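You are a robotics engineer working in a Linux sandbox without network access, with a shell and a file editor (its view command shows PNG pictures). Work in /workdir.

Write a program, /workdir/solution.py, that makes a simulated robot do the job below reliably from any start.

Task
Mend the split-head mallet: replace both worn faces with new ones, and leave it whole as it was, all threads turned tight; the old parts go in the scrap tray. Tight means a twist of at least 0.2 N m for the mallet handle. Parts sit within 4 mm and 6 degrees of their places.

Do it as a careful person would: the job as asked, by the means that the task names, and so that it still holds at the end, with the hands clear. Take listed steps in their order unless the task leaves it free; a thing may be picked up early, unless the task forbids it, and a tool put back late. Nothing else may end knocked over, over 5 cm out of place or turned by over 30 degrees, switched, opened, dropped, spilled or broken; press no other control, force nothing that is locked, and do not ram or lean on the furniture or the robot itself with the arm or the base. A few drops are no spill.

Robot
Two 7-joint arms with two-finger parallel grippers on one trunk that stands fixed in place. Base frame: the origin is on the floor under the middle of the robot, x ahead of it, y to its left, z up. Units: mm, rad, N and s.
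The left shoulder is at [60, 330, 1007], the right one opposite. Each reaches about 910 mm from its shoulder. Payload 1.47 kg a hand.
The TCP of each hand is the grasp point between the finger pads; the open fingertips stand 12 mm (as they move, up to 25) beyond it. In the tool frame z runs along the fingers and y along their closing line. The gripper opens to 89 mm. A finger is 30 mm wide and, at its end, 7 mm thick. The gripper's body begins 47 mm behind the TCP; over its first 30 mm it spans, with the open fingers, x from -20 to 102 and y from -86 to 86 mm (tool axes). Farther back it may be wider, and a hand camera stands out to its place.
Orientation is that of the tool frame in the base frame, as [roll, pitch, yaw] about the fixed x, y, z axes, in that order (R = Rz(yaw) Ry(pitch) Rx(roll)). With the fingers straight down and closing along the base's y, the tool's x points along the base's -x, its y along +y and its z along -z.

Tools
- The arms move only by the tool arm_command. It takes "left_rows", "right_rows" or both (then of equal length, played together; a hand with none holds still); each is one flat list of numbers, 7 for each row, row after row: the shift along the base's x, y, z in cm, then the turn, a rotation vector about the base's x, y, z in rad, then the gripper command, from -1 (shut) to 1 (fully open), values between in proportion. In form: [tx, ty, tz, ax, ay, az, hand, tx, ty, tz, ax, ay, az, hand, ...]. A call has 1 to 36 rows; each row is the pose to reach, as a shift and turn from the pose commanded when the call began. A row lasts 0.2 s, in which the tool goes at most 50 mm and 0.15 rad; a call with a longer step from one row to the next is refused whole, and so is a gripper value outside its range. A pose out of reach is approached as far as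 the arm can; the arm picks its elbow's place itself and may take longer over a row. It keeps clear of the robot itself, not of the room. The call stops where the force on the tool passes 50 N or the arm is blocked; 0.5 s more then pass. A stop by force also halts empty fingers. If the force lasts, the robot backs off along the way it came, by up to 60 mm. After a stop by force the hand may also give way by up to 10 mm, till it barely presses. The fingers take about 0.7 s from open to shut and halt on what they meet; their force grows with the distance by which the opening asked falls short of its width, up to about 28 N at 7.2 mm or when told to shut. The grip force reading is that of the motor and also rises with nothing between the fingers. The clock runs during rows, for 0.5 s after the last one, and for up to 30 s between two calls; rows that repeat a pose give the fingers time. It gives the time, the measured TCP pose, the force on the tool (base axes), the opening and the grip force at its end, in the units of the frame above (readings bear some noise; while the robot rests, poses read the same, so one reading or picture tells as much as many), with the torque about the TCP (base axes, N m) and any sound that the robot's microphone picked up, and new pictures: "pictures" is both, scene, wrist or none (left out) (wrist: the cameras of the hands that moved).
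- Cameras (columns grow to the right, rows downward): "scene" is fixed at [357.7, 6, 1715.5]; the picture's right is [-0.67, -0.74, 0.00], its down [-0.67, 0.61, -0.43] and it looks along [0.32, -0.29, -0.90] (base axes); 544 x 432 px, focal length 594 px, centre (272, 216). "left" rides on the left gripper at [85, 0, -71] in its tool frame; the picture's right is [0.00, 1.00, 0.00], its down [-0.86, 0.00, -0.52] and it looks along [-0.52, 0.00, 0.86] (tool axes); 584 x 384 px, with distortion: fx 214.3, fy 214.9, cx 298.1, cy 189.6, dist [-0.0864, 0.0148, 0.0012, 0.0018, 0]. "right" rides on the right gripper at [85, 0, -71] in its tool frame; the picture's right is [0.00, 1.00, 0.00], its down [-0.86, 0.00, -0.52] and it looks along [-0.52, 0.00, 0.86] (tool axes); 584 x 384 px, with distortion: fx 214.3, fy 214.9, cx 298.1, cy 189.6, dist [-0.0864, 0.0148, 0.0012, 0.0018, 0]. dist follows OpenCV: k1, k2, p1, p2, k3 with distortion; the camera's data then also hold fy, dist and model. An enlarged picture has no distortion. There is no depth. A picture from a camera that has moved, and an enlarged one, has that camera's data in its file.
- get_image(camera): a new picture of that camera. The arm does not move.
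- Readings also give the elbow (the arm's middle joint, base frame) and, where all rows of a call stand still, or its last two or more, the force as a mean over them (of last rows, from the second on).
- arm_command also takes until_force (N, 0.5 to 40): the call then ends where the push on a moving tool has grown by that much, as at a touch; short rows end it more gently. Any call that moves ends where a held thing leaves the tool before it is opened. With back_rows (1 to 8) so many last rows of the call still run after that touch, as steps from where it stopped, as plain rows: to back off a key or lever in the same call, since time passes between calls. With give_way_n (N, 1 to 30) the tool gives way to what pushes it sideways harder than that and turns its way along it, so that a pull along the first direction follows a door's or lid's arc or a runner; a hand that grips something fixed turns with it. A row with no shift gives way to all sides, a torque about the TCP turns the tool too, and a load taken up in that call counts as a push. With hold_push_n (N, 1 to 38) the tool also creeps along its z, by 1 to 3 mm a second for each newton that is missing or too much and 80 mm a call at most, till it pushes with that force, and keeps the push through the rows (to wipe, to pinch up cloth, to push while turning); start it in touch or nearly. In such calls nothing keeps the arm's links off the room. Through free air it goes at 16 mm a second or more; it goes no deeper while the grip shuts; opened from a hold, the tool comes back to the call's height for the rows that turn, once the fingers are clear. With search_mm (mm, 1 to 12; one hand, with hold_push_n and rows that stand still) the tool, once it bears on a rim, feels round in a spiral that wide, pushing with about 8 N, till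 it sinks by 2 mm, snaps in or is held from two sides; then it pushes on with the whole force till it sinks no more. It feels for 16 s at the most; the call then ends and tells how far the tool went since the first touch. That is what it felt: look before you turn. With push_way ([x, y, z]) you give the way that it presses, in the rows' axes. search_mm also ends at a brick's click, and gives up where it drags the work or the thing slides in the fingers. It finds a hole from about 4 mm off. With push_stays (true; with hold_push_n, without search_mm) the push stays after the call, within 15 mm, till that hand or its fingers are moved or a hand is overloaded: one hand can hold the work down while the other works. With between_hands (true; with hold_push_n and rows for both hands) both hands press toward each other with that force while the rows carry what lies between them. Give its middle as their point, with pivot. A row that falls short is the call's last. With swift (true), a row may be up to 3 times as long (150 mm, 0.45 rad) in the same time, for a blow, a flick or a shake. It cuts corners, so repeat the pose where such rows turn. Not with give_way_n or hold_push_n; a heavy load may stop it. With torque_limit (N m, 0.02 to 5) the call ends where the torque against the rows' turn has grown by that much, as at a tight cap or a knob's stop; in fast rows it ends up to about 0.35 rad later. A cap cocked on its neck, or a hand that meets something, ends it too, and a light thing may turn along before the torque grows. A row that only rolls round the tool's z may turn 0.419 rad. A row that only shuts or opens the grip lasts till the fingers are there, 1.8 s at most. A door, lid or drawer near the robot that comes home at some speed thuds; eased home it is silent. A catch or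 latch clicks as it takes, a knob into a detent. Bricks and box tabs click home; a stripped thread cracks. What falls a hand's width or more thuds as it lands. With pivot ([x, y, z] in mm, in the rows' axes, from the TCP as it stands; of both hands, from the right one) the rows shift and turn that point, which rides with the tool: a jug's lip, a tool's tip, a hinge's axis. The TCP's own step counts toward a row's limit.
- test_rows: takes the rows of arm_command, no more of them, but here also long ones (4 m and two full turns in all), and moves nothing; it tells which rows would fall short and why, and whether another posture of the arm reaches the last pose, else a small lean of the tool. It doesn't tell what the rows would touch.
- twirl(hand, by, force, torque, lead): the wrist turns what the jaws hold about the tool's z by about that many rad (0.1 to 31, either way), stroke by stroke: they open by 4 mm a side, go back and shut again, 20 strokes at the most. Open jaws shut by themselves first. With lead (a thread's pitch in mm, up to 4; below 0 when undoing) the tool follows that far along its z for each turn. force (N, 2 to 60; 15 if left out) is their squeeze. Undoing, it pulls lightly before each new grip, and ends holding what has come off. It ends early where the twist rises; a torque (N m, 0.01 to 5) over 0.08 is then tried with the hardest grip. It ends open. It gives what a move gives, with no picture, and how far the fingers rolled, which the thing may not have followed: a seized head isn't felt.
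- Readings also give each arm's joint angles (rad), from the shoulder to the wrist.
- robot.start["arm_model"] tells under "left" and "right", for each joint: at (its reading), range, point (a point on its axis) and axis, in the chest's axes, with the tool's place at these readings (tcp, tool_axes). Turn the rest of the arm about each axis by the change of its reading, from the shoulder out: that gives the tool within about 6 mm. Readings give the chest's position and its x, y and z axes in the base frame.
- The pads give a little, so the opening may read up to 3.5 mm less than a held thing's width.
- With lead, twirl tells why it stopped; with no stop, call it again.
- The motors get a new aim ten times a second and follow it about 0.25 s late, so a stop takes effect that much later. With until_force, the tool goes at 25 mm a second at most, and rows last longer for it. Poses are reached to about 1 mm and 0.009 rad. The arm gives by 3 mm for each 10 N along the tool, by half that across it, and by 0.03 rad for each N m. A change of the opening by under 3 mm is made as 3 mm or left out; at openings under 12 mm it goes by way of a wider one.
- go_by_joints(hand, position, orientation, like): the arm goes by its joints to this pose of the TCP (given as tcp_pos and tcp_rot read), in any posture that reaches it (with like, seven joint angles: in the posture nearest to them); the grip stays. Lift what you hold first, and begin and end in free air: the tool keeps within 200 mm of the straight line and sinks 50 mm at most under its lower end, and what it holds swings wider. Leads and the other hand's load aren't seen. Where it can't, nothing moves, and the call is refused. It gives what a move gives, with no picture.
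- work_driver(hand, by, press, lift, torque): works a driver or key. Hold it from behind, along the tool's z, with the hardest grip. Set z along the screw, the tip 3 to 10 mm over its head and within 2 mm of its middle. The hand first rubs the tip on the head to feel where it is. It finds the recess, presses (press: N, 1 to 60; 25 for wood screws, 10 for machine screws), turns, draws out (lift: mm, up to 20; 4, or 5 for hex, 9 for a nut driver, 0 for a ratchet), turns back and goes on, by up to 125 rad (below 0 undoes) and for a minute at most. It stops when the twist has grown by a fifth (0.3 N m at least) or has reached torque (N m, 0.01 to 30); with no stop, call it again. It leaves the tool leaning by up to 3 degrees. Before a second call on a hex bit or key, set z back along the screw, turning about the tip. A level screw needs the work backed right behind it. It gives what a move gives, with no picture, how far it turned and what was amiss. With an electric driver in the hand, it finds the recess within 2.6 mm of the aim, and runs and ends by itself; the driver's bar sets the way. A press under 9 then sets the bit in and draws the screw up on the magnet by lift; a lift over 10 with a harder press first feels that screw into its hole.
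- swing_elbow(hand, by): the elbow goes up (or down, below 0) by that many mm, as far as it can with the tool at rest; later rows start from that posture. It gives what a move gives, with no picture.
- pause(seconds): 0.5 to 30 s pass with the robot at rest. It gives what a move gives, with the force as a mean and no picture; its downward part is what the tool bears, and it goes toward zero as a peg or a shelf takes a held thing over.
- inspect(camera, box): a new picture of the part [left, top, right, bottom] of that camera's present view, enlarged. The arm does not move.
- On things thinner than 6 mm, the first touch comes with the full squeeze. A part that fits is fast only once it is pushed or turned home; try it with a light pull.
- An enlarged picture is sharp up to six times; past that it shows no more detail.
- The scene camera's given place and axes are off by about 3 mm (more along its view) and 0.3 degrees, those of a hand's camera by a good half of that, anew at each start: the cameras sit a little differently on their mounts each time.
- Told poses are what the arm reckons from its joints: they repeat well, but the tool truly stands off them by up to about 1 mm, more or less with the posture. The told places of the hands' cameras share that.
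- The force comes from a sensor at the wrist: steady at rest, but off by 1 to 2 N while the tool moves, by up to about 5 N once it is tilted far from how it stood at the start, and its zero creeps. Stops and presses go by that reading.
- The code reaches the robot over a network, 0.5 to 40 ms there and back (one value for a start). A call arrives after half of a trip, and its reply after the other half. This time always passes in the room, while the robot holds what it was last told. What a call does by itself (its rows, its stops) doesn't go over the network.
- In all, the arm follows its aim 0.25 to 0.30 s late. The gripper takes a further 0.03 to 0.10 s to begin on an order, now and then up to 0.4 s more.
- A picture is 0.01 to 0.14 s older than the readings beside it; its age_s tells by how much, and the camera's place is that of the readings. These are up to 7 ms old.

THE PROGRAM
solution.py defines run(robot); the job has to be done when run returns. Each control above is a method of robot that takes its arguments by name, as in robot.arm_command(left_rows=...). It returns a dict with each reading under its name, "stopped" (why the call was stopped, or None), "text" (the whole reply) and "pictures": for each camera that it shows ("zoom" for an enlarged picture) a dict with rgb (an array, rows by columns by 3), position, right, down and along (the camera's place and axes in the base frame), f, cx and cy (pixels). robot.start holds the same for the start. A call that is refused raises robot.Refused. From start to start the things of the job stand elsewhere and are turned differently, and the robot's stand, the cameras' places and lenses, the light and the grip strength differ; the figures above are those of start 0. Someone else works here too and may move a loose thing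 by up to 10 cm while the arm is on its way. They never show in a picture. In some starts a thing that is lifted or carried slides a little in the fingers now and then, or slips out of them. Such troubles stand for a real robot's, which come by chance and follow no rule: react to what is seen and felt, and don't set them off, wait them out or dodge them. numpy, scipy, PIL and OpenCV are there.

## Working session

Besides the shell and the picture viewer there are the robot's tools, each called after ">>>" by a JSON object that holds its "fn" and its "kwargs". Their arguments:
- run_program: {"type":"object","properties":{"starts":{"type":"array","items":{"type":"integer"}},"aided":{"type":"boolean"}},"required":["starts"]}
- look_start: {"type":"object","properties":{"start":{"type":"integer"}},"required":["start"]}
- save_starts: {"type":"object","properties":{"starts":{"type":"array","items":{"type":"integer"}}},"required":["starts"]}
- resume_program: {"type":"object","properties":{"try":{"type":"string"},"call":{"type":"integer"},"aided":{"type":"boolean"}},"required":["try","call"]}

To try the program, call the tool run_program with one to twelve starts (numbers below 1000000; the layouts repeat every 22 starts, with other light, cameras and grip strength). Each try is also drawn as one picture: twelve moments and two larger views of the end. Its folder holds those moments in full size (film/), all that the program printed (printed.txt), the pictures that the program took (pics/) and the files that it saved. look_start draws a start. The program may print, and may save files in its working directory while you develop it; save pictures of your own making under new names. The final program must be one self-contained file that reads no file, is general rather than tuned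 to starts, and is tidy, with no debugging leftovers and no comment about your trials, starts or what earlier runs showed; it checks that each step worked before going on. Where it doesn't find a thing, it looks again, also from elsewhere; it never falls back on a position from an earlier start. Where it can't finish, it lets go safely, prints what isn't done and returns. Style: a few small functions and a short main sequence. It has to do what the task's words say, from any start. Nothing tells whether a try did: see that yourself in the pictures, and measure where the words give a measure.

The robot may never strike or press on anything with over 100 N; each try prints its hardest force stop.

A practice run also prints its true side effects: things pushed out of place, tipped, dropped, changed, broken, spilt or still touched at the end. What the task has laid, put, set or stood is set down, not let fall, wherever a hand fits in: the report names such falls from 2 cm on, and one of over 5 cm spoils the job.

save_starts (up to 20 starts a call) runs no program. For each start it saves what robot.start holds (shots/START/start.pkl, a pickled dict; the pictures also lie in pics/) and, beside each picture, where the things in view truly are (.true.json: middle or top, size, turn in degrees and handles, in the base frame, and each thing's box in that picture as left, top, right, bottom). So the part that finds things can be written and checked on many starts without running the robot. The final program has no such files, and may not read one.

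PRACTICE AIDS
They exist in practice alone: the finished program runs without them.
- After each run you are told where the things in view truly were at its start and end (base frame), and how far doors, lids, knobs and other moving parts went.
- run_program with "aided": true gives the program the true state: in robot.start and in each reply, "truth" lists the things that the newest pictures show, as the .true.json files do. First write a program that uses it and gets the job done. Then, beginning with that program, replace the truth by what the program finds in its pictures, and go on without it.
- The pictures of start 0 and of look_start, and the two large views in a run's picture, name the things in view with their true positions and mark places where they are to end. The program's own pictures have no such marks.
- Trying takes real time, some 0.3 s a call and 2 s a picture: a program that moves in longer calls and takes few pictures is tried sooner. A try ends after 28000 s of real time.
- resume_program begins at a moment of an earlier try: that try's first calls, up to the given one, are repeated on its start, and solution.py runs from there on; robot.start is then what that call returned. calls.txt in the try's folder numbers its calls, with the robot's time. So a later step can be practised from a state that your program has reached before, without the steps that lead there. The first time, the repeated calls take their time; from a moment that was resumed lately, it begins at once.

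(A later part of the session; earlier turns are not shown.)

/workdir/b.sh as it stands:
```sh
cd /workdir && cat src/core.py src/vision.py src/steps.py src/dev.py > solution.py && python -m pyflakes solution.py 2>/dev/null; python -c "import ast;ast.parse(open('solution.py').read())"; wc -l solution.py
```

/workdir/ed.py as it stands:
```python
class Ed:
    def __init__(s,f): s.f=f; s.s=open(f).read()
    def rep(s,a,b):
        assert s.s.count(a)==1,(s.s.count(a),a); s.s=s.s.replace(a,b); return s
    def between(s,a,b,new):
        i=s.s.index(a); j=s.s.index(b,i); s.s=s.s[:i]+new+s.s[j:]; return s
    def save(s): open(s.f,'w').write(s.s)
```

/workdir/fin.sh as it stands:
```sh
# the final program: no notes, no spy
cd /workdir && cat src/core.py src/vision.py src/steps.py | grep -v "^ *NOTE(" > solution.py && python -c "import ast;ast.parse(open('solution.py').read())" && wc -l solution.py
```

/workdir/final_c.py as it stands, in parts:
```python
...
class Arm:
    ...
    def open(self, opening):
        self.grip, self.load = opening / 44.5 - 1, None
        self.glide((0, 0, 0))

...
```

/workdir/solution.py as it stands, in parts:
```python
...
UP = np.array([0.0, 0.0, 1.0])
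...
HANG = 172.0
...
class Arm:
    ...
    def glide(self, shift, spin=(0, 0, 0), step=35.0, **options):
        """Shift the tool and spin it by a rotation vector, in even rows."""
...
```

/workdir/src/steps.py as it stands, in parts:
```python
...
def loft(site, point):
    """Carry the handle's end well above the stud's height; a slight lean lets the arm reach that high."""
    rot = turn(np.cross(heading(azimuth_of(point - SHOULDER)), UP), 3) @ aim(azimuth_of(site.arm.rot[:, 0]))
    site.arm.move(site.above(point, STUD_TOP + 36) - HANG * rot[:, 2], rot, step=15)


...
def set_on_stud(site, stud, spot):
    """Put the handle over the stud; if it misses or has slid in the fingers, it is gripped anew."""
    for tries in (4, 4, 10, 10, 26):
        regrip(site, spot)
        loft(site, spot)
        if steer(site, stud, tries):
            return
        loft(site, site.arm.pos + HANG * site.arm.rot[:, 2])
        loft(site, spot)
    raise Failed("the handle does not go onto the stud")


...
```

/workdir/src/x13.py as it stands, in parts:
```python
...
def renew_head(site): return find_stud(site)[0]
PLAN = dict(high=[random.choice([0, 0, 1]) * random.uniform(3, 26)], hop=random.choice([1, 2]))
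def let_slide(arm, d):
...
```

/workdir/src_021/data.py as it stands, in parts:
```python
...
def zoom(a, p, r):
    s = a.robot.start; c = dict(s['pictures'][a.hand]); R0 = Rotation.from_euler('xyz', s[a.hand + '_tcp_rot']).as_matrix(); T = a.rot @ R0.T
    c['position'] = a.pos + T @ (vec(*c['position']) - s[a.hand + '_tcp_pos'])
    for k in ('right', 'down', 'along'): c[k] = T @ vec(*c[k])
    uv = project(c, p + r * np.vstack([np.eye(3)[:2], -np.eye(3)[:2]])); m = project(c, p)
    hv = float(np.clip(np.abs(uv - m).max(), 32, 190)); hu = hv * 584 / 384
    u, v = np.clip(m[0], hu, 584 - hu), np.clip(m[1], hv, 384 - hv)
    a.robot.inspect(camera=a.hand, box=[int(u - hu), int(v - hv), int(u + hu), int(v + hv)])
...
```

>>> {"fn": "run_program", "kwargs": {"starts": [230,228,218,220,221,226], "aided": true}}

```text
start 230: the program ran to its end; ended at 399 s after 177 calls; force stops 0; side effects: none; picture: runs/051_start230/film.png
truly, at the start (base frame, mm): new face middle [714.0, -282.0, 757.0], turned 149.0 degrees; new face middle [831.0, -386.0, 757.0], turned -103.0 degrees; mallet jaw middle [705.0, -130.0, 793.0], turned -90.0 degrees; mallet handle middle [705.0, -130.0, 917.0], turned -90.0 degrees; worn face middle [705.0, -95.0, 776.0], turned -177.0 degrees; worn face middle [705.0, -165.0, 776.0], turned -165.0 degrees; scrap top [670.0, 94.0, 744.0], turned -92.0 degrees
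truly, at the end (base frame, mm): new face middle [714.0, -282.0, 757.0], turned 149.0 degrees; new face middle [831.0, -386.0, 757.0], turned -103.0 degrees; mallet jaw middle [697.0, -129.0, 796.0], turned -90.0 degrees; mallet handle middle [656.0, -123.0, 917.0], turned 114.0 degrees; worn face middle [703.0, -94.0, 776.0], turned -7.0 degrees; worn face middle [703.0, -166.0, 780.0], turned -7.0 degrees; scrap top [670.0, 94.0, 744.0], turned -92.0 degrees; mallet crown middle [699.0, -130.0, 789.0], turned -90.0 degrees; mallet leaflet middle [840.0, -120.0, 890.0], turned -88.0 degrees; nail set middle [684.0, 216.0, 756.0], turned -90.0 degrees; scrap tray middle [670.0, 94.0, 753.0], turned -92.0 degrees; green curved claw hammer middle [690.0, 314.0, 751.0], turned -90.0 degrees; yellow tack hammer middle [678.0, 448.0, 748.0], turned -90.0 degrees; hammer peg middle [622.0, 561.0, 782.0], turned -90.0 degrees; hammer peg middle [664.0, 561.0, 782.0], turned -90.0 degrees; hammer peg middle [706.0, 561.0, 782.0], turned -90.0 degrees
regrip+11 regrip+0 before touch slid 10 regrip+0 rolled 0.524 the grip shut on not [674, -122, 922] tilt 12
Stopped, as the right hand has not gripped its part. Not done: setting the mallet upright and moving the hand clear.

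start 228: the program ran to its end; ended at 344 s after 122 calls; force stops 0; side effects: none; picture: runs/051_start228/film.png
truly, at the start (base frame, mm): new face middle [819.0, -444.0, 757.0], turned 74.0 degrees; new face middle [635.0, -255.0, 757.0], turned 111.0 degrees; mallet jaw middle [705.0, -130.0, 793.0], turned -90.0 degrees; mallet handle middle [705.0, -130.0, 917.0], turned -90.0 degrees; worn face middle [705.0, -95.0, 776.0], turned -177.0 degrees; worn face middle [705.0, -165.0, 776.0], turned -165.0 degrees; scrap top [635.0, 68.0, 744.0], turned -110.0 degrees; scrap tray middle [635.0, 68.0, 753.0], turned -110.0 degrees
truly, at the end (base frame, mm): new face middle [819.0, -444.0, 757.0], turned 74.0 degrees; new face middle [635.0, -255.0, 757.0], turned 111.0 degrees; mallet jaw middle [705.0, -130.0, 793.0], turned -91.0 degrees; mallet handle middle [705.0, -130.0, 920.0], turned 58.0 degrees; worn face middle [705.0, -94.0, 776.0], turned -1.0 degrees; worn face middle [704.0, -165.0, 776.0], turned -4.0 degrees; scrap top [635.0, 68.0, 744.0], turned -110.0 degrees; mallet crown middle [705.0, -130.0, 787.0], turned -91.0 degrees; nail set middle [684.0, 216.0, 756.0], turned -90.0 degrees; mallet leaflet middle [845.0, -160.0, 890.0], turned -90.0 degrees; scrap tray middle [635.0, 68.0, 753.0], turned -110.0 degrees; green curved claw hammer middle [690.0, 314.0, 751.0], turned -90.0 degrees; yellow tack hammer middle [678.0, 448.0, 748.0], turned -90.0 degrees; hammer peg middle [622.0, 561.0, 782.0], turned -90.0 degrees; hammer peg middle [664.0, 561.0, 782.0], turned -90.0 degrees; hammer peg middle [706.0, 561.0, 782.0], turned -90.0 degrees
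regrip+0 before look slid 4 regrip+0 rolled 7.994  [705, -130, 920] tilt 0

start 218: the program ran to its end; ended at 362 s after 138 calls; force stops 0; side effects: none; picture: runs/051_start218/film.png
truly, at the start (base frame, mm): new face middle [642.0, -210.0, 757.0], turned 51.0 degrees; new face middle [732.0, -286.0, 757.0], turned 45.0 degrees; mallet jaw middle [705.0, -130.0, 793.0], turned -90.0 degrees; mallet handle middle [705.0, -130.0, 917.0], turned -90.0 degrees; worn face middle [705.0, -95.0, 776.0], turned -177.0 degrees; worn face middle [705.0, -165.0, 776.0], turned -165.0 degrees; scrap top [700.0, 57.0, 744.0], turned -88.0 degrees
truly, at the end (base frame, mm): new face middle [642.0, -210.0, 757.0], turned 51.0 degrees; new face middle [732.0, -286.0, 757.0], turned 45.0 degrees; mallet jaw middle [715.0, -128.0, 793.0], turned -91.0 degrees; mallet handle middle [772.0, -135.0, 909.0], turned 127.0 degrees; worn face middle [707.0, -89.0, 780.0], turned 171.0 degrees; worn face middle [706.0, -163.0, 776.0], turned 173.0 degrees; scrap top [700.0, 57.0, 744.0], turned -88.0 degrees; mallet crown middle [712.0, -127.0, 788.0], turned -91.0 degrees; nail set middle [684.0, 216.0, 756.0], turned -90.0 degrees; mallet leaflet middle [838.0, -45.0, 890.0], turned -92.0 degrees; green curved claw hammer middle [690.0, 314.0, 751.0], turned -90.0 degrees; scrap tray middle [700.0, 57.0, 753.0], turned -88.0 degrees; yellow tack hammer middle [678.0, 448.0, 748.0], turned -90.0 degrees; hammer peg middle [622.0, 561.0, 782.0], turned -90.0 degrees; hammer peg middle [664.0, 561.0, 782.0], turned -90.0 degrees; hammer peg middle [706.0, 561.0, 782.0], turned -90.0 degrees
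regrip+0 before touch slid 10 regrip+0 rolled 0.524 the grip shut on not [736, -135, 922] tilt 12
Stopped, as the right hand has not gripped its part. Not done: setting the mallet upright and moving the hand clear.

start 220: the program ran to its end; ended at 342 s after 122 calls; force stops 0; side effects: none; picture: runs/051_start220/film.png
truly, at the start (base frame, mm): new face middle [646.0, -349.0, 757.0], turned 94.0 degrees; new face middle [729.0, -348.0, 757.0], turned -165.0 degrees; mallet jaw middle [705.0, -230.0, 793.0], turned -90.0 degrees; mallet handle middle [705.0, -230.0, 917.0], turned -90.0 degrees; worn face middle [705.0, -195.0, 776.0], turned -177.0 degrees; worn face middle [705.0, -265.0, 776.0], turned -165.0 degrees; scrap top [671.0, -41.0, 744.0], turned -63.0 degrees; scrap tray middle [671.0, -41.0, 753.0], turned -63.0 degrees; nail set middle [684.0, 116.0, 756.0], turned -90.0 degrees
truly, at the end (base frame, mm): new face middle [646.0, -349.0, 757.0], turned 94.0 degrees; new face middle [729.0, -348.0, 757.0], turned -165.0 degrees; mallet jaw middle [705.0, -229.0, 793.0], turned -91.0 degrees; mallet handle middle [705.0, -230.0, 920.0], turned 50.0 degrees; worn face middle [706.0, -194.0, 776.0], turned -2.0 degrees; worn face middle [704.0, -269.0, 776.0], turned -1.0 degrees; scrap top [671.0, -41.0, 744.0], turned -63.0 degrees; mallet crown middle [705.0, -230.0, 787.0], turned -91.0 degrees; mallet leaflet middle [839.0, -193.0, 890.0], turned -89.0 degrees; hammer peg middle [622.0, 461.0, 782.0], turned -90.0 degrees; nail set middle [684.0, 116.0, 756.0], turned -90.0 degrees; hammer peg middle [664.0, 461.0, 782.0], turned -90.0 degrees; scrap tray middle [671.0, -41.0, 753.0], turned -63.0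 degrees; green curved claw hammer middle [690.0, 214.0, 751.0], turned -90.0 degrees; yellow tack hammer middle [678.0, 348.0, 748.0], turned -90.0 degrees; hammer peg middle [622.0, 509.0, 782.0], turned -90.0 degrees
regrip+0 before touch slid 10 regrip+0 rolled 7.994  [705, -230, 920] tilt 0

start 221: the program ran to its end; ended at 348 s after 122 calls; force stops 0; side effects: none; picture: runs/051_start221/film.png
truly, at the start (base frame, mm): new face middle [643.0, -323.0, 757.0], turned -84.0 degrees; new face middle [745.0, -448.0, 757.0], turned -139.0 degrees; mallet jaw middle [705.0, -180.0, 793.0], turned -90.0 degrees; mallet handle middle [705.0, -180.0, 917.0], turned -90.0 degrees; worn face middle [705.0, -145.0, 776.0], turned -177.0 degrees; worn face middle [705.0, -215.0, 776.0], turned -165.0 degrees; scrap top [657.0, 3.0, 744.0], turned -55.0 degrees; scrap tray middle [657.0, 3.0, 753.0], turned -55.0 degrees; nail set middle [684.0, 166.0, 756.0], turned -90.0 degrees
truly, at the end (base frame, mm): new face middle [643.0, -323.0, 757.0], turned -84.0 degrees; new face middle [745.0, -448.0, 757.0], turned -139.0 degrees; mallet jaw middle [705.0, -180.0, 793.0], turned -91.0 degrees; mallet handle middle [705.0, -180.0, 920.0], turned 62.0 degrees; worn face middle [705.0, -144.0, 776.0], turned 179.0 degrees; worn face middle [704.0, -216.0, 776.0], turned -177.0 degrees; scrap top [657.0, 3.0, 744.0], turned -55.0 degrees; mallet crown middle [705.0, -180.0, 787.0], turned -91.0 degrees; mallet leaflet middle [846.0, -180.0, 890.0], turned -90.0 degrees; nail set middle [684.0, 166.0, 756.0], turned -90.0 degrees; scrap tray middle [657.0, 3.0, 753.0], turned -55.0 degrees; green curved claw hammer middle [690.0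, 264.0, 751.0], turned -90.0 degrees; hammer peg middle [622.0, 511.0, 782.0], turned -90.0 degrees; yellow tack hammer middle [678.0, 398.0, 748.0], turned -90.0 degrees; hammer peg middle [664.0, 511.0, 782.0], turned -90.0 degrees; hammer peg middle [706.0, 511.0, 782.0], turned -90.0 degrees
regrip+0 before touch slid 10 regrip+0 rolled 7.994  [705, -180, 920] tilt 0

start 226: the program ran to its end; ended at 424 s after 185 calls; force stops 0; side effects: none; picture: runs/051_start226/film.png
truly, at the start (base frame, mm): new face middle [840.0, -441.0, 757.0], turned 21.0 degrees; new face middle [595.0, -314.0, 757.0], turned 12.0 degrees; mallet jaw middle [705.0, -130.0, 793.0], turned -90.0 degrees; mallet handle middle [705.0, -130.0, 917.0], turned -90.0 degrees; worn face middle [705.0, -95.0, 776.0], turned -177.0 degrees; worn face middle [705.0, -165.0, 776.0], turned -165.0 degrees; scrap top [620.0, 31.0, 744.0], turned 76.0 degrees; scrap tray middle [620.0, 31.0, 753.0], turned 76.0 degrees
truly, at the end (base frame, mm): new face middle [840.0, -441.0, 757.0], turned 21.0 degrees; new face middle [595.0, -314.0, 757.0], turned 12.0 degrees; mallet jaw middle [705.0, -130.0, 793.0], turned -91.0 degrees; mallet handle middle [705.0, -130.0, 920.0], turned 64.0 degrees; worn face middle [706.0, -93.0, 776.0], turned -1.0 degrees; worn face middle [704.0, -166.0, 776.0], turned 173.0 degrees; scrap top [620.0, 31.0, 744.0], turned 76.0 degrees; mallet crown middle [705.0, -130.0, 787.0], turned -92.0 degrees; mallet leaflet middle [824.0, -63.0, 890.0], turned -88.0 degrees; nail set middle [684.0, 216.0, 756.0], turned -90.0 degrees; scrap tray middle [620.0, 31.0, 753.0], turned 76.0 degrees; green curved claw hammer middle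 [690.0, 314.0, 751.0], turned -90.0 degrees; yellow tack hammer middle [678.0, 448.0, 748.0], turned -90.0 degrees; hammer peg middle [622.0, 561.0, 782.0], turned -90.0 degrees; hammer peg middle [664.0, 561.0, 782.0], turned -90.0 degrees; hammer peg middle [706.0, 561.0, 782.0], turned -90.0 degrees
regrip+0 before touch slid 10 regrip+0 regrip+0 rolled 7.994  [705, -130, 920] tilt 0
```

```bash
cd /workdir/runs && f() { cut -c1-190 | sed 's/run>//; s/set_on_stud>//; s/ q \[.*\]//; s/ose now lies.*/STOP/' | grep -v "inspect\|get_image\|>rest"; }; for s in 218 220 221 226 228 230; do echo $s $(grep "# hangs\|# nut at\|# sunk" 051_start$s/log.txt | sed 's/# //; s/nut at/n/' | tr '\n' ' '); done; n=$(grep -n "# hangs" 051_start218/log.txt | head -1 | cut -d: -f1); sed -n "$n,\$p" 051_start218/log.txt | f | head -18; python - <<'EOF'
from PIL import Image
import glob
W = Image.new('RGB', (438*3, 288*2))
for r,s in enumerate((218,230)):
    fs = sorted(glob.glob(f'/workdir/runs/051_start{s}/pics/*zoom.png')); print(len(fs), [f[-12:-9] for f in fs[7:]])
    k = [8, 10, len(fs)-1] if s==218 else [9,11,len(fs)-1]
    for i,j in enumerate(k): W.paste(Image.open(fs[j]).convert('RGB').resize((438,288)), (438*i, 288*r))
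W.save('/tmp/m.png')
EOF
```

```text
218 hangs 172.24 n -4.11 hangs 174.14 n 0.19 n 0.14 n 4.51 sunk 0.9
220 hangs 171.67 n -3.75 hangs 172.21 n 5.96 sunk 1.2
221 hangs 171.74 n -3.97 hangs 172.11 n 6.25 sunk 1.4
226 hangs 172.1 n -3.96 hangs 173.97 n 0.71 n 0.67 n 0.63 n 0.79 hangs 173.77 n 0.4 n 0.53 n 0.41 n 5.0 sunk 1.8
228 hangs 171.15 n -3.4 hangs 171.96 n 6.0 sunk 1.1
230 hangs 182.53 hangs 172.23 n -4.0 hangs 174.13 n 0.43 n 0.42 n 0.39 n 0.15 n 0.06 n 0.36 n 4.68 sunk 1.6
# hangs 172.24
73 259s r steer>move [708.1, -122.9, 998.0] az152 F [0.1, 0.0, -1.4] o 26.4 
# ferrule 172.24 [0.66 0.42 0.  ] 0.89
76 261s r steer>move [704.6, -129.0, 999.2] az152 F [0.3, -0.1, -1.1] o 26.4 
77 263s r steer>_touch>let_slide>touch [704.7, -128.7, 995.0] az152 F [0.1, 0.1, 0.1] o 26.4 STOP
78 264s r steer>_touch>let_slide>touch [704.0, -129.3, 992.8] az152 F [0.1, -0.2, -1.4] o 26.4 STOP
79 266s r steer>_touch>let_slide>touch [704.0, -129.3, 988.9] az152 F [0.1, -0.9, -1.3] o 26.4 STOP
80 267s r steer>_touch>let_slide>touch [703.6, -129.3, 988.9] az152 F [0.4, -1.1, 0.3] o 26.4 STOP
81 268s r steer>_touch>let_slide>open [704.5, -128.7, 988.8] az152 F [0.2, -0.1, 0.1] o 29.0 
82 269s r steer>_touch>let_slide [704.4, -128.8, 998.7] az152 F [0.1, 0.0, -0.2] o 29.0 
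83 270s r steer>_touch>let_slide>grasp [704.4, -129.2, 998.9] az152 F [-0.1, -1.0, 0.0] o 27.1 
84 271s r steer>_touch>touch [704.1, -129.6, 999.0] az152 F [0.2, -0.6, 0.1] o 27.1 STOP
85 273s r steer>_touch>touch [704.0, -129.6, 999.0] az152 F [0.4, -0.5, 0.3] o 27.1 STOP
# nut at -4.11
86 274s r loft>move [696.3, -131.3, 1031.1] az152 F [0.4, 0.1, -0.9] o 27.1 
87 275s r loft>move [623.5, -131.3, 1030.1] az152 F [0.1, 0.2, -1.3] o 27.1 
88 276s r regrip>regrip>stand_handle>move [623.6, -130.5, 1006.1] az152 F [-0.2, 0.1, -0.4] o 27.1 
89 277s r regrip>regrip>stand_handle>swing [623.7, -130.9, 1005.4] az151 F [0.1, -0.1, -1.0] o 27.1 
13 ['078', '089', '111', '122', '129', '136']
18 ['076', '098', '109', '129', '140', '146', '152', '159', '165', '171', '178']
```

```bash
cd /workdir && python - <<'EOF'
from ed import Ed
e = Ed('src/steps.py')
e.rep('''        loft(site, site.arm.pos + HANG * site.arm.rot[:, 2])
        loft(site, spot)
''', '''        site.arm.glide(9 * UP, step=1.5)
        loft(site, stud)
        loft(site, spot)
''')
e.save()
EOF
sed -i 's/hop=random.choice(\[1, 2\])/hop=2/; s/random.choice(\[0, 0, 1\])/0/' src/x13.py; sh b.sh; cat src/x13.py >> solution.py
```

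```text
1109 solution.py
```

>>> {"fn": "run_program", "kwargs": {"starts": [230,218,226,228], "aided": true}}

```text
start 230: the program ran to its end; ended at 348 s after 123 calls; force stops 0; side effects: none; picture: runs/052_start230/film.png
truly, at the start (base frame, mm): new face middle [714.0, -282.0, 757.0], turned 149.0 degrees; new face middle [831.0, -386.0, 757.0], turned -103.0 degrees; mallet jaw middle [705.0, -130.0, 793.0], turned -90.0 degrees; mallet handle middle [705.0, -130.0, 917.0], turned -90.0 degrees; worn face middle [705.0, -95.0, 776.0], turned -177.0 degrees; worn face middle [705.0, -165.0, 776.0], turned -165.0 degrees; scrap top [670.0, 94.0, 744.0], turned -92.0 degrees
truly, at the end (base frame, mm): new face middle [714.0, -282.0, 757.0], turned 149.0 degrees; new face middle [831.0, -386.0, 757.0], turned -103.0 degrees; mallet jaw middle [705.0, -130.0, 793.0], turned -92.0 degrees; mallet handle middle [706.0, -130.0, 920.0], turned 68.0 degrees; worn face middle [706.0, -94.0, 776.0], turned -3.0 degrees; worn face middle [704.0, -165.0, 776.0], turned 179.0 degrees; scrap top [670.0, 94.0, 744.0], turned -92.0 degrees; mallet crown middle [705.0, -130.0, 787.0], turned -92.0 degrees; mallet leaflet middle [840.0, -120.0, 890.0], turned -88.0 degrees; nail set middle [684.0, 216.0, 756.0], turned -90.0 degrees; scrap tray middle [670.0, 94.0, 753.0], turned -92.0 degrees; green curved claw hammer middle [690.0, 314.0, 751.0], turned -90.0 degrees; yellow tack hammer middle [678.0, 448.0, 748.0], turned -90.0 degrees; hammer peg middle [622.0, 561.0, 782.0], turned -90.0 degrees; hammer peg middle [664.0, 561.0, 782.0], turned -90.0 degrees; hammer peg middle [706.0, 561.0, 782.0], turned -90.0 degrees
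regrip+0 before touch slid 10 regrip+0 rolled 7.994  [706, -130, 920] tilt 0

start 218: the program ran to its end; ended at 356 s after 124 calls; force stops 0; side effects: none; picture: runs/052_start218/film.png
truly, at the start (base frame, mm): new face middle [642.0, -210.0, 757.0], turned 51.0 degrees; new face middle [732.0, -286.0, 757.0], turned 45.0 degrees; mallet jaw middle [705.0, -130.0, 793.0], turned -90.0 degrees; mallet handle middle [705.0, -130.0, 917.0], turned -90.0 degrees; worn face middle [705.0, -95.0, 776.0], turned -177.0 degrees; worn face middle [705.0, -165.0, 776.0], turned -165.0 degrees; scrap top [700.0, 57.0, 744.0], turned -88.0 degrees
truly, at the end (base frame, mm): new face middle [642.0, -210.0, 757.0], turned 51.0 degrees; new face middle [732.0, -286.0, 757.0], turned 45.0 degrees; mallet jaw middle [704.0, -130.0, 793.0], turned -90.0 degrees; mallet handle middle [704.0, -130.0, 920.0], turned 1.0 degrees; worn face middle [704.0, -94.0, 776.0], turned -180.0 degrees; worn face middle [704.0, -165.0, 776.0], turned 180.0 degrees; scrap top [700.0, 57.0, 744.0], turned -88.0 degrees; mallet crown middle [704.0, -130.0, 787.0], turned -90.0 degrees; nail set middle [684.0, 216.0, 756.0], turned -90.0 degrees; mallet leaflet middle [838.0, -45.0, 890.0], turned -92.0 degrees; green curved claw hammer middle [690.0, 314.0, 751.0], turned -90.0 degrees; scrap tray middle [700.0, 57.0, 753.0], turned -88.0 degrees; yellow tack hammer middle [678.0, 448.0, 748.0], turned -90.0 degrees; hammer peg middle [622.0, 561.0, 782.0], turned -90.0 degrees; hammer peg middle [664.0, 561.0, 782.0], turned -90.0 degrees; hammer peg middle [706.0, 561.0, 782.0], turned -90.0 degrees
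regrip+0 before touch slid 10 regrip+0 rolled 7.994  [704, -130, 920] tilt 0

start 226: the program ran to its end; ended at 352 s after 122 calls; force stops 0; side effects: none; picture: runs/052_start226/film.png
truly, at the start (base frame, mm): new face middle [840.0, -441.0, 757.0], turned 21.0 degrees; new face middle [595.0, -314.0, 757.0], turned 12.0 degrees; mallet jaw middle [705.0, -130.0, 793.0], turned -90.0 degrees; mallet handle middle [705.0, -130.0, 917.0], turned -90.0 degrees; worn face middle [705.0, -95.0, 776.0], turned -177.0 degrees; worn face middle [705.0, -165.0, 776.0], turned -165.0 degrees; scrap top [620.0, 31.0, 744.0], turned 76.0 degrees; scrap tray middle [620.0, 31.0, 753.0], turned 76.0 degrees
truly, at the end (base frame, mm): new face middle [840.0, -441.0, 757.0], turned 21.0 degrees; new face middle [595.0, -314.0, 757.0], turned 12.0 degrees; mallet jaw middle [705.0, -130.0, 793.0], turned -92.0 degrees; mallet handle middle [705.0, -130.0, 921.0], turned 150.0 degrees; worn face middle [706.0, -94.0, 776.0], turned -1.0 degrees; worn face middle [704.0, -166.0, 776.0], turned 178.0 degrees; scrap top [620.0, 31.0, 744.0], turned 76.0 degrees; mallet crown middle [705.0, -130.0, 787.0], turned -92.0 degrees; mallet leaflet middle [824.0, -63.0, 890.0], turned -88.0 degrees; nail set middle [684.0, 216.0, 756.0], turned -90.0 degrees; scrap tray middle [620.0, 31.0, 753.0], turned 76.0 degrees; green curved claw hammer middle [690.0, 314.0, 751.0], turned -90.0 degrees; yellow tack hammer middle [678.0, 448.0, 748.0], turned -90.0 degrees; hammer peg middle [622.0, 561.0, 782.0], turned -90.0 degrees; hammer peg middle [664.0, 561.0, 782.0], turned -90.0 degrees; hammer peg middle [706.0, 561.0, 782.0], turned -90.0 degrees
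regrip+0 before touch slid 10 regrip+0 rolled 7.994  [705, -130, 921] tilt 0

start 228: the program ran to its end; ended at 344 s after 123 calls; force stops 0; side effects: none; picture: runs/052_start228/film.png
truly, at the start (base frame, mm): new face middle [819.0, -444.0, 757.0], turned 74.0 degrees; new face middle [635.0, -255.0, 757.0], turned 111.0 degrees; mallet jaw middle [705.0, -130.0, 793.0], turned -90.0 degrees; mallet handle middle [705.0, -130.0, 917.0], turned -90.0 degrees; worn face middle [705.0, -95.0, 776.0], turned -177.0 degrees; worn face middle [705.0, -165.0, 776.0], turned -165.0 degrees; scrap top [635.0, 68.0, 744.0], turned -110.0 degrees; scrap tray middle [635.0, 68.0, 753.0], turned -110.0 degrees
truly, at the end (base frame, mm): new face middle [819.0, -444.0, 757.0], turned 74.0 degrees; new face middle [635.0, -255.0, 757.0], turned 111.0 degrees; mallet jaw middle [705.0, -130.0, 793.0], turned -91.0 degrees; mallet handle middle [705.0, -130.0, 920.0], turned 61.0 degrees; worn face middle [705.0, -94.0, 776.0], turned 179.0 degrees; worn face middle [704.0, -165.0, 776.0], turned 179.0 degrees; scrap top [635.0, 68.0, 744.0], turned -110.0 degrees; mallet crown middle [705.0, -130.0, 787.0], turned -91.0 degrees; nail set middle [684.0, 216.0, 756.0], turned -90.0 degrees; mallet leaflet middle [845.0, -160.0, 890.0], turned -90.0 degrees; scrap tray middle [635.0, 68.0, 753.0], turned -110.0 degrees; green curved claw hammer middle [690.0, 314.0, 751.0], turned -90.0 degrees; yellow tack hammer middle [678.0, 448.0, 748.0], turned -90.0 degrees; hammer peg middle [622.0, 561.0, 782.0], turned -90.0 degrees; hammer peg middle [664.0, 561.0, 782.0], turned -90.0 degrees; hammer peg middle [706.0, 561.0, 782.0], turned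 -90.0 degrees
regrip+0 before touch slid 10 regrip+0 rolled 7.994  [705, -130, 920] tilt 0
```

```bash
cd /workdir && sh fin.sh && cp solution.py final_d.py && grep -c NOTE solution.py; awk 'length>120' solution.py | wc -l; diff final_c.py solution.py
```

```text
1041 solution.py
0
0
582a583,588
> def loft(site, point):
>     """Carry the handle's end well above the stud's height; a slight lean lets the arm reach that high."""
>     rot = turn(np.cross(heading(azimuth_of(point - SHOULDER)), UP), 3) @ aim(azimuth_of(site.arm.rot[:, 0]))
>     site.arm.move(site.above(point, STUD_TOP + 36) - HANG * rot[:, 2], rot, step=15)
> 
> 
600a607
>     loft(site, site.origin)
906a914,934
> def steer(site, stud, tries):
>     """Rest the handle's rim on the stud's tip, then steer by sight; tell whether it has slipped over the stud."""
>     arm = site.arm
>     beside = stud + 7 * arm.rot[:, 1]
>     loft(site, beside)
>     arm.touch(-44 * UP, 3, 2)
>     on_tip = arm.pos[2] - site.origin[2]
>     if abs(on_tip - STUD_TOP - HANG) > 5:
>         return False
>     arm.move(site.above(beside, on_tip + 4), aim(azimuth_of(arm.rot[:, 0])))
>     for hop in hops()[:tries]:
>         middle, drift = see_ferrule(site, on_tip - STUD_TOP)
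>         arm.move(site.above(arm.pos + stud + drift + hop - middle, on_tip + 4))
>         arm.touch(-14 * UP, 3, 1.5)
>         sunk = on_tip + site.origin[2] - arm.pos[2]
>         if abs(sunk) > 2.5:
>             return sunk > 0
>         arm.move(site.above(arm.goal, on_tip + 4))
>     return False
> 
> 
908,910c936,937
<     """Steer the handle's ferrule by sight till it slips over the stud."""
<     arm, clear = site.arm, HANG + STUD_TOP + 4
<     for tries in (4, 10, 26):
---
>     """Put the handle over the stud; if it misses or has slid in the fingers, it is gripped anew."""
>     for tries in (4, 4, 10, 10, 26):
912,920c939,944
<         arm.move(site.above(arm.goal, clear + 4), step=20)
<         arm.move(site.above(stud, clear + 4), step=15)
<         for hop in hops()[:tries]:
<             middle, drift = see_ferrule(site, HANG)
<             arm.move(site.above(arm.pos + stud + drift + hop - middle, clear))
<             arm.touch(-14 * UP, 3, 1.5)
<             if arm.pos[2] - site.origin[2] - HANG < (STUD_TOP + THREAD_START) / 2:
<                 return
<             arm.move(site.above(arm.goal, clear))
---
>         loft(site, spot)
>         if steer(site, stud, tries):
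>             return
>         site.arm.glide(9 * UP, step=1.5)
>         loft(site, stud)
>         loft(site, spot)
```

>>> {"fn": "run_program", "kwargs": {"starts": [231,232,233,234,235,236,237,238,239,240,241,242], "aided": false}}

```text
start 231: the program ran to its end; ended at 829 s after 398 calls; force stops 0; side effects: none; picture: runs/053_start231/film.png
truly, at the start (base frame, mm): new face middle [622.0, -314.0, 757.0], turned -37.0 degrees; new face middle [705.0, -342.0, 757.0], turned 0.0 degrees; mallet jaw middle [705.0, -180.0, 793.0], turned -90.0 degrees; mallet handle middle [705.0, -180.0, 917.0], turned -90.0 degrees; worn face middle [705.0, -145.0, 776.0], turned -177.0 degrees; worn face middle [705.0, -215.0, 776.0], turned -165.0 degrees; scrap top [697.0, -6.0, 744.0], turned -109.0 degrees
truly, at the end (base frame, mm): new face middle [706.0, -144.0, 775.0], turned -1.0 degrees; new face middle [704.0, -216.0, 775.0], turned 179.0 degrees; mallet jaw middle [705.0, -180.0, 792.0], turned -91.0 degrees; mallet handle middle [705.0, -180.0, 916.0], turned -77.0 degrees; worn face middle [686.0, -35.0, 763.0], turned -17.0 degrees; worn face middle [703.0, 10.0, 763.0], turned -17.0 degrees; scrap top [697.0, -7.0, 744.0], turned -109.0 degrees; mallet crown middle [705.0, -180.0, 787.0], turned -91.0 degrees; mallet leaflet middle [833.0, -186.0, 890.0], turned -90.0 degrees; nail set middle [684.0, 166.0, 756.0], turned -90.0 degrees; scrap tray middle [697.0, -7.0, 753.0], turned -109.0 degrees; green curved claw hammer middle [690.0, 264.0, 751.0], turned -90.0 degrees; hammer peg middle [622.0, 511.0, 782.0], turned -90.0 degrees; yellow tack hammer middle [678.0, 398.0, 748.0], turned -90.0 degrees; hammer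 peg middle [664.0, 511.0, 782.0], turned -90.0 degrees; hammer peg middle [706.0, 511.0, 782.0], turned -90.0 degrees
Mishap: the right hand has lost its part.

start 232: the program ran to its end; ended at 693 s after 304 calls; force stops 0; side effects: none; picture: runs/053_start232/film.png
truly, at the start (base frame, mm): new face middle [646.0, -293.0, 757.0], turned -85.0 degrees; new face middle [588.0, -392.0, 757.0], turned -125.0 degrees; mallet jaw middle [705.0, -130.0, 793.0], turned -90.0 degrees; mallet handle middle [705.0, -130.0, 917.0], turned -90.0 degrees; worn face middle [705.0, -95.0, 776.0], turned -177.0 degrees; worn face middle [705.0, -165.0, 776.0], turned -165.0 degrees; scrap top [696.0, 58.0, 744.0], turned -125.0 degrees
truly, at the end (base frame, mm): new face middle [705.0, -166.0, 775.0], turned 179.0 degrees; new face middle [706.0, -94.0, 775.0], turned -1.0 degrees; mallet jaw middle [705.0, -130.0, 792.0], turned -91.0 degrees; mallet handle middle [704.0, -130.0, 916.0], turned -66.0 degrees; worn face middle [675.0, 36.0, 763.0], turned -34.0 degrees; worn face middle [705.0, 73.0, 763.0], turned -35.0 degrees; scrap top [696.0, 58.0, 744.0], turned -125.0 degrees; mallet crown middle [705.0, -130.0, 787.0], turned -91.0 degrees; mallet leaflet middle [837.0, -173.0, 890.0], turned -90.0 degrees; nail set middle [684.0, 216.0, 756.0], turned -90.0 degrees; scrap tray middle [696.0, 58.0, 753.0], turned -125.0 degrees; green curved claw hammer middle [690.0, 314.0, 751.0], turned -90.0 degrees; yellow tack hammer middle [678.0, 448.0, 748.0], turned -90.0 degrees; hammer peg middle [622.0, 561.0, 782.0], turned -90.0 degrees; hammer peg middle [664.0, 561.0, 782.0], turned -90.0 degrees; hammer peg middle [706.0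, 561.0, 782.0], turned -90.0 degrees

start 233: the program ran to its end; ended at 701 s after 303 calls; force stops 0; side effects: none; picture: runs/053_start233/film.png
truly, at the start (base frame, mm): new face middle [623.0, -238.0, 757.0], turned 17.0 degrees; new face middle [671.0, -319.0, 757.0], turned 19.0 degrees; mallet jaw middle [705.0, -130.0, 793.0], turned -90.0 degrees; mallet handle middle [705.0, -130.0, 917.0], turned -90.0 degrees; worn face middle [705.0, -95.0, 776.0], turned -177.0 degrees; worn face middle [705.0, -165.0, 776.0], turned -165.0 degrees; scrap top [665.0, 19.0, 744.0], turned -75.0 degrees; scrap tray middle [665.0, 19.0, 753.0], turned -75.0 degrees
truly, at the end (base frame, mm): new face middle [706.0, -94.0, 775.0], turned -2.0 degrees; new face middle [704.0, -165.0, 775.0], turned -2.0 degrees; mallet jaw middle [705.0, -130.0, 792.0], turned -92.0 degrees; mallet handle middle [705.0, -130.0, 916.0], turned -66.0 degrees; worn face middle [678.0, -14.0, 763.0], turned 16.0 degrees; worn face middle [664.0, 36.0, 763.0], turned 15.0 degrees; scrap top [665.0, 19.0, 744.0], turned -75.0 degrees; mallet crown middle [705.0, -130.0, 787.0], turned -92.0 degrees; nail set middle [684.0, 216.0, 756.0], turned -90.0 degrees; mallet leaflet middle [844.0, -91.0, 890.0], turned -90.0 degrees; scrap tray middle [665.0, 19.0, 753.0], turned -75.0 degrees; green curved claw hammer middle [690.0, 314.0, 751.0], turned -90.0 degrees; yellow tack hammer middle [678.0, 448.0, 748.0], turned -90.0 degrees; hammer peg middle [622.0, 561.0, 782.0], turned -90.0 degrees; hammer peg middle [664.0, 561.0, 782.0], turned -90.0 degrees; hammer peg middle [706.0, 561.0, 782.0], turned -90.0 degrees

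start 234: the program ran to its end; ended at 716 s after 324 calls; force stops 0; side effects: none; picture: runs/053_start234/film.png
truly, at the start (base frame, mm): new face middle [723.0, -236.0, 757.0], turned 57.0 degrees; new face middle [735.0, -407.0, 757.0], turned 164.0 degrees; mallet jaw middle [705.0, -130.0, 793.0], turned -90.0 degrees; mallet handle middle [705.0, -130.0, 917.0], turned -90.0 degrees; worn face middle [705.0, -95.0, 776.0], turned -177.0 degrees; worn face middle [705.0, -165.0, 776.0], turned -165.0 degrees; scrap top [626.0, 18.0, 744.0], turned -97.0 degrees
truly, at the end (base frame, mm): new face middle [706.0, -94.0, 775.0], turned 178.0 degrees; new face middle [704.0, -165.0, 775.0], turned -2.0 degrees; mallet jaw middle [705.0, -130.0, 792.0], turned -92.0 degrees; mallet handle middle [705.0, -130.0, 916.0], turned -70.0 degrees; worn face middle [623.0, -14.0, 763.0], turned -5.0 degrees; worn face middle [631.0, 30.0, 763.0], turned -98.0 degrees; scrap top [626.0, 18.0, 744.0], turned -97.0 degrees; mallet crown middle [705.0, -130.0, 787.0], turned -92.0 degrees; nail set middle [684.0, 216.0, 756.0], turned -90.0 degrees; mallet leaflet middle [847.0, -131.0, 890.0], turned -90.0 degrees; scrap tray middle [626.0, 18.0, 753.0], turned -97.0 degrees; green curved claw hammer middle [690.0, 314.0, 751.0], turned -90.0 degrees; yellow tack hammer middle [678.0, 448.0, 748.0], turned -90.0 degrees; hammer peg middle [622.0, 561.0, 782.0], turned -90.0 degrees; hammer peg middle [664.0, 561.0, 782.0], turned -90.0 degrees; hammer peg middle [706.0, 561.0, 782.0], turned -90.0 degrees
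Mishap: the right hand has lost its part.

start 235: the program ran to its end; ended at 705 s after 304 calls; force stops 0; side effects: none; picture: runs/053_start235/film.png
truly, at the start (base frame, mm): new face middle [803.0, -429.0, 757.0], turned 45.0 degrees; new face middle [663.0, -405.0, 757.0], turned -19.0 degrees; mallet jaw middle [705.0, -130.0, 793.0], turned -90.0 degrees; mallet handle middle [705.0, -130.0, 917.0], turned -90.0 degrees; worn face middle [705.0, -95.0, 776.0], turned -177.0 degrees; worn face middle [705.0, -165.0, 776.0], turned -165.0 degrees; scrap top [608.0, 60.0, 744.0], turned -90.0 degrees; scrap tray middle [608.0, 60.0, 753.0], turned -90.0 degrees
truly, at the end (base frame, mm): new face middle [704.0, -166.0, 775.0], turned -1.0 degrees; new face middle [706.0, -95.0, 775.0], turned -1.0 degrees; mallet jaw middle [705.0, -130.0, 792.0], turned -91.0 degrees; mallet handle middle [705.0, -130.0, 916.0], turned -66.0 degrees; worn face middle [609.0, 27.0, 763.0], turned 1.0 degrees; worn face middle [609.0, 79.0, 763.0], turned 2.0 degrees; scrap top [608.0, 60.0, 744.0], turned -90.0 degrees; mallet crown middle [705.0, -130.0, 787.0], turned -91.0 degrees; nail set middle [684.0, 216.0, 756.0], turned -90.0 degrees; mallet leaflet middle [843.0, -173.0, 890.0], turned -90.0 degrees; scrap tray middle [608.0, 60.0, 753.0], turned -90.0 degrees; green curved claw hammer middle [690.0, 314.0, 751.0], turned -90.0 degrees; yellow tack hammer middle [678.0, 448.0, 748.0], turned -90.0 degrees; hammer peg middle [622.0, 561.0, 782.0], turned -90.0 degrees; hammer peg middle [664.0, 561.0, 782.0], turned -90.0 degrees; hammer peg middle [706.0, 561.0, 782.0], turned -90.0 degrees

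start 236: the program ran to its end; ended at 697 s after 303 calls; force stops 0; side effects: none; picture: runs/053_start236/film.png
truly, at the start (base frame, mm): new face middle [835.0, -383.0, 757.0], turned 126.0 degrees; new face middle [759.0, -368.0, 757.0], turned -4.0 degrees; mallet jaw middle [705.0, -130.0, 793.0], turned -90.0 degrees; mallet handle middle [705.0, -130.0, 917.0], turned -90.0 degrees; worn face middle [705.0, -95.0, 776.0], turned -177.0 degrees; worn face middle [705.0, -165.0, 776.0], turned -165.0 degrees; scrap top [660.0, 47.0, 744.0], turned -11.0 degrees
truly, at the end (base frame, mm): new face middle [705.0, -165.0, 775.0], turned -1.0 degrees; new face middle [706.0, -94.0, 775.0], turned -1.0 degrees; mallet jaw middle [705.0, -130.0, 792.0], turned -91.0 degrees; mallet handle middle [705.0, -130.0, 916.0], turned -67.0 degrees; worn face middle [629.0, 54.0, 763.0], turned 78.0 degrees; worn face middle [678.0, 44.0, 763.0], turned 78.0 degrees; scrap top [660.0, 47.0, 744.0], turned -11.0 degrees; mallet crown middle [705.0, -130.0, 787.0], turned -91.0 degrees; nail set middle [684.0, 216.0, 756.0], turned -90.0 degrees; mallet leaflet middle [848.0, -122.0, 890.0], turned -90.0 degrees; scrap tray middle [660.0, 47.0, 753.0], turned -11.0 degrees; green curved claw hammer middle [690.0, 314.0, 751.0], turned -90.0 degrees; yellow tack hammer middle [678.0, 448.0, 748.0], turned -90.0 degrees; hammer peg middle [622.0, 561.0, 782.0], turned -90.0 degrees; hammer peg middle [664.0, 561.0, 782.0], turned -90.0 degrees; hammer peg middle [706.0, 561.0, 782.0], turned -90.0 degrees

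start 237: the program ran to its end; ended at 709 s after 304 calls; force stops 0; side effects: none; picture: runs/053_start237/film.png
truly, at the start (base frame, mm): new face middle [614.0, -359.0, 757.0], turned -70.0 degrees; new face middle [740.0, -408.0, 757.0], turned -11.0 degrees; mallet jaw middle [705.0, -130.0, 793.0], turned -90.0 degrees; mallet handle middle [705.0, -130.0, 917.0], turned -90.0 degrees; worn face middle [705.0, -95.0, 776.0], turned -177.0 degrees; worn face middle [705.0, -165.0, 776.0], turned -165.0 degrees; scrap top [679.0, 42.0, 744.0], turned -66.0 degrees
truly, at the end (base frame, mm): new face middle [706.0, -95.0, 775.0], turned -1.0 degrees; new face middle [704.0, -166.0, 775.0], turned -1.0 degrees; mallet jaw middle [705.0, -130.0, 792.0], turned -91.0 degrees; mallet handle middle [705.0, -130.0, 916.0], turned -66.0 degrees; worn face middle [696.0, 12.0, 763.0], turned 26.0 degrees; worn face middle [676.0, 55.0, 763.0], turned 24.0 degrees; scrap top [679.0, 42.0, 744.0], turned -66.0 degrees; mallet crown middle [705.0, -130.0, 787.0], turned -91.0 degrees; mallet leaflet middle [836.0, -154.0, 890.0], turned -90.0 degrees; nail set middle [684.0, 216.0, 756.0], turned -90.0 degrees; scrap tray middle [679.0, 42.0, 753.0], turned -66.0 degrees; green curved claw hammer middle [690.0, 314.0, 751.0], turned -90.0 degrees; yellow tack hammer middle [678.0, 448.0, 748.0], turned -90.0 degrees; hammer peg middle [622.0, 561.0, 782.0], turned -90.0 degrees; hammer peg middle [664.0, 561.0, 782.0], turned -90.0 degrees; hammer peg middle [706.0, 561.0, 782.0], turned -90.0 degrees

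start 238: the program ran to its end; ended at 703 s after 305 calls; force stops 0; side effects: none; picture: runs/053_start238/film.png
truly, at the start (base frame, mm): new face middle [601.0, -361.0, 757.0], turned -149.0 degrees; new face middle [657.0, -227.0, 757.0], turned 148.0 degrees; mallet jaw middle [705.0, -130.0, 793.0], turned -90.0 degrees; mallet handle middle [705.0, -130.0, 917.0], turned -90.0 degrees; worn face middle [705.0, -95.0, 776.0], turned -177.0 degrees; worn face middle [705.0, -165.0, 776.0], turned -165.0 degrees; scrap top [632.0, 62.0, 744.0], turned -106.0 degrees
truly, at the end (base frame, mm): new face middle [706.0, -95.0, 775.0], turned -1.0 degrees; new face middle [704.0, -166.0, 775.0], turned -1.0 degrees; mallet jaw middle [705.0, -131.0, 792.0], turned -91.0 degrees; mallet handle middle [704.0, -130.0, 916.0], turned -70.0 degrees; worn face middle [625.0, 34.0, 763.0], turned -15.0 degrees; worn face middle [638.0, 82.0, 763.0], turned -16.0 degrees; scrap top [632.0, 62.0, 744.0], turned -106.0 degrees; mallet crown middle [705.0, -130.0, 787.0], turned -91.0 degrees; mallet leaflet middle [822.0, -100.0, 890.0], turned -90.0 degrees; nail set middle [684.0, 216.0, 756.0], turned -90.0 degrees; scrap tray middle [632.0, 62.0, 753.0], turned -106.0 degrees; green curved claw hammer middle [690.0, 314.0, 751.0], turned -90.0 degrees; yellow tack hammer middle [678.0, 448.0, 748.0], turned -90.0 degrees; hammer peg middle [622.0, 561.0, 782.0], turned -90.0 degrees; hammer peg middle [664.0, 561.0, 782.0], turned -90.0 degrees; hammer peg middle [706.0, 561.0, 782.0], turned -90.0 degrees

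start 239: the program ran to its end; ended at 693 s after 305 calls; force stops 0; side effects: none; picture: runs/053_start239/film.png
truly, at the start (base frame, mm): new face middle [717.0, -343.0, 757.0], turned -141.0 degrees; new face middle [622.0, -268.0, 757.0], turned 177.0 degrees; mallet jaw middle [705.0, -180.0, 793.0], turned -90.0 degrees; mallet handle middle [705.0, -180.0, 917.0], turned -90.0 degrees; worn face middle [705.0, -145.0, 776.0], turned -177.0 degrees; worn face middle [705.0, -215.0, 776.0], turned -165.0 degrees; scrap top [648.0, -8.0, 744.0], turned -125.0 degrees; scrap tray middle [648.0, -8.0, 753.0], turned -125.0 degrees
truly, at the end (base frame, mm): new face middle [704.0, -216.0, 775.0], turned 178.0 degrees; new face middle [706.0, -144.0, 775.0], turned 178.0 degrees; mallet jaw middle [705.0, -180.0, 792.0], turned -92.0 degrees; mallet handle middle [705.0, -180.0, 916.0], turned -74.0 degrees; worn face middle [629.0, -32.0, 763.0], turned -33.0 degrees; worn face middle [657.0, 6.0, 763.0], turned -34.0 degrees; scrap top [648.0, -8.0, 744.0], turned -125.0 degrees; mallet crown middle [705.0, -180.0, 787.0], turned -92.0 degrees; mallet leaflet middle [825.0, -140.0, 890.0], turned -91.0 degrees; nail set middle [684.0, 166.0, 756.0], turned -90.0 degrees; scrap tray middle [648.0, -8.0, 753.0], turned -125.0 degrees; green curved claw hammer middle [690.0, 264.0, 751.0], turned -90.0 degrees; hammer peg middle [622.0, 511.0, 782.0], turned -90.0 degrees; yellow tack hammer middle [678.0, 398.0, 748.0], turned -90.0 degrees; hammer peg middle [664.0, 511.0, 782.0], turned -90.0 degrees; hammer peg middle [706.0, 511.0, 782.0], turned -90.0 degrees

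start 240: the program ran to its end; ended at 732 s after 329 calls; force stops 0; side effects: none; picture: runs/053_start240/film.png
truly, at the start (base frame, mm): new face middle [642.0, -210.0, 757.0], turned 51.0 degrees; new face middle [732.0, -286.0, 757.0], turned 45.0 degrees; mallet jaw middle [705.0, -130.0, 793.0], turned -90.0 degrees; mallet handle middle [705.0, -130.0, 917.0], turned -90.0 degrees; worn face middle [705.0, -95.0, 776.0], turned -177.0 degrees; worn face middle [705.0, -165.0, 776.0], turned -165.0 degrees; scrap top [700.0, 57.0, 744.0], turned -88.0 degrees
truly, at the end (base frame, mm): new face middle [706.0, -95.0, 775.0], turned -2.0 degrees; new face middle [704.0, -166.0, 775.0], turned -2.0 degrees; mallet jaw middle [705.0, -131.0, 792.0], turned -92.0 degrees; mallet handle middle [705.0, -130.0, 916.0], turned -60.0 degrees; worn face middle [702.0, 24.0, 763.0], turned 2.0 degrees; worn face middle [701.0, 73.0, 763.0], turned 3.0 degrees; scrap top [700.0, 58.0, 744.0], turned -89.0 degrees; mallet leaflet middle [838.0, -45.0, 890.0], turned -92.0 degrees; mallet crown middle [705.0, -130.0, 787.0], turned -92.0 degrees; nail set middle [684.0, 216.0, 756.0], turned -90.0 degrees; scrap tray middle [700.0, 58.0, 753.0], turned -89.0 degrees; green curved claw hammer middle [690.0, 314.0, 751.0], turned -90.0 degrees; yellow tack hammer middle [678.0, 448.0, 748.0], turned -90.0 degrees; hammer peg middle [622.0, 561.0, 782.0], turned -90.0 degrees; hammer peg middle [664.0, 561.0, 782.0], turned -90.0 degrees; hammer peg middle [706.0, 561.0, 782.0], turned -90.0 degrees
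Mishap: the right hand has lost its part.
Stopped, as the right arm did not get to [ 575. -130. 1020.] . Not done: setting the mallet upright and moving the hand clear.

start 241: the program ran to its end; ended at 708 s after 325 calls; force stops 0; side effects: none; picture: runs/053_start241/film.png
truly, at the start (base frame, mm): new face middle [751.0, -499.0, 757.0], turned -128.0 degrees; new face middle [683.0, -466.0, 757.0], turned -165.0 degrees; mallet jaw middle [705.0, -230.0, 793.0], turned -90.0 degrees; mallet handle middle [705.0, -230.0, 917.0], turned -90.0 degrees; worn face middle [705.0, -195.0, 776.0], turned -177.0 degrees; worn face middle [705.0, -265.0, 776.0], turned -165.0 degrees; scrap top [674.0, -22.0, 744.0], turned -98.0 degrees; scrap tray middle [674.0, -22.0, 753.0], turned -98.0 degrees; nail set middle [684.0, 116.0, 756.0], turned -90.0 degrees
truly, at the end (base frame, mm): new face middle [704.0, -265.0, 775.0], turned 178.0 degrees; new face middle [706.0, -195.0, 775.0], turned -2.0 degrees; mallet jaw middle [705.0, -230.0, 792.0], turned -92.0 degrees; mallet handle middle [705.0, -230.0, 916.0], turned -79.0 degrees; worn face middle [671.0, -54.0, 763.0], turned -6.0 degrees; worn face middle [678.0, -7.0, 763.0], turned -7.0 degrees; scrap top [674.0, -22.0, 744.0], turned -98.0 degrees; mallet crown middle [705.0, -230.0, 787.0], turned -92.0 degrees; mallet leaflet middle [837.0, -235.0, 890.0], turned -88.0 degrees; hammer peg middle [622.0, 461.0, 782.0], turned -90.0 degrees; nail set middle [684.0, 116.0, 756.0], turned -90.0 degrees; hammer peg middle [664.0, 461.0, 782.0], turned -90.0 degrees; green curved claw hammer middle [690.0, 214.0, 751.0], turned -90.0 degrees; yellow tack hammer middle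 [678.0, 348.0, 748.0], turned -90.0 degrees; hammer peg middle [622.0, 509.0, 782.0], turned -90.0 degrees; hammer peg middle [706.0, 461.0, 782.0], turned -90.0 degrees
Mishap: the right hand has lost its part.

start 242: the program ran to its end; ended at 730 s after 318 calls; force stops 0; side effects: none; picture: runs/053_start242/film.png
truly, at the start (base frame, mm): new face middle [646.0, -349.0, 757.0], turned 94.0 degrees; new face middle [729.0, -348.0, 757.0], turned -165.0 degrees; mallet jaw middle [705.0, -230.0, 793.0], turned -90.0 degrees; mallet handle middle [705.0, -230.0, 917.0], turned -90.0 degrees; worn face middle [705.0, -195.0, 776.0], turned -177.0 degrees; worn face middle [705.0, -265.0, 776.0], turned -165.0 degrees; scrap top [671.0, -41.0, 744.0], turned -63.0 degrees; scrap tray middle [671.0, -41.0, 753.0], turned -63.0 degrees; nail set middle [684.0, 116.0, 756.0], turned -90.0 degrees
truly, at the end (base frame, mm): new face middle [706.0, -194.0, 775.0], turned 178.0 degrees; new face middle [704.0, -266.0, 775.0], turned 178.0 degrees; mallet jaw middle [705.0, -230.0, 792.0], turned -92.0 degrees; mallet handle middle [705.0, -230.0, 916.0], turned -78.0 degrees; worn face middle [685.0, -72.0, 763.0], turned 28.0 degrees; worn face middle [667.0, -29.0, 763.0], turned 26.0 degrees; scrap top [671.0, -41.0, 744.0], turned -63.0 degrees; mallet crown middle [705.0, -230.0, 787.0], turned -91.0 degrees; mallet leaflet middle [839.0, -193.0, 890.0], turned -89.0 degrees; hammer peg middle [622.0, 461.0, 782.0], turned -90.0 degrees; nail set middle [684.0, 116.0, 756.0], turned -90.0 degrees; hammer peg middle [664.0, 461.0, 782.0], turned -90.0 degrees; scrap tray middle [671.0, -41.0, 753.0], turned -63.0 degrees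; green curved claw hammer middle [690.0, 214.0, 751.0], turned -90.0 degrees; yellow tack hammer middle [678.0, 348.0, 748.0], turned -90.0 degrees; hammer peg middle [622.0, 509.0, 782.0], turned -90.0 degrees
```

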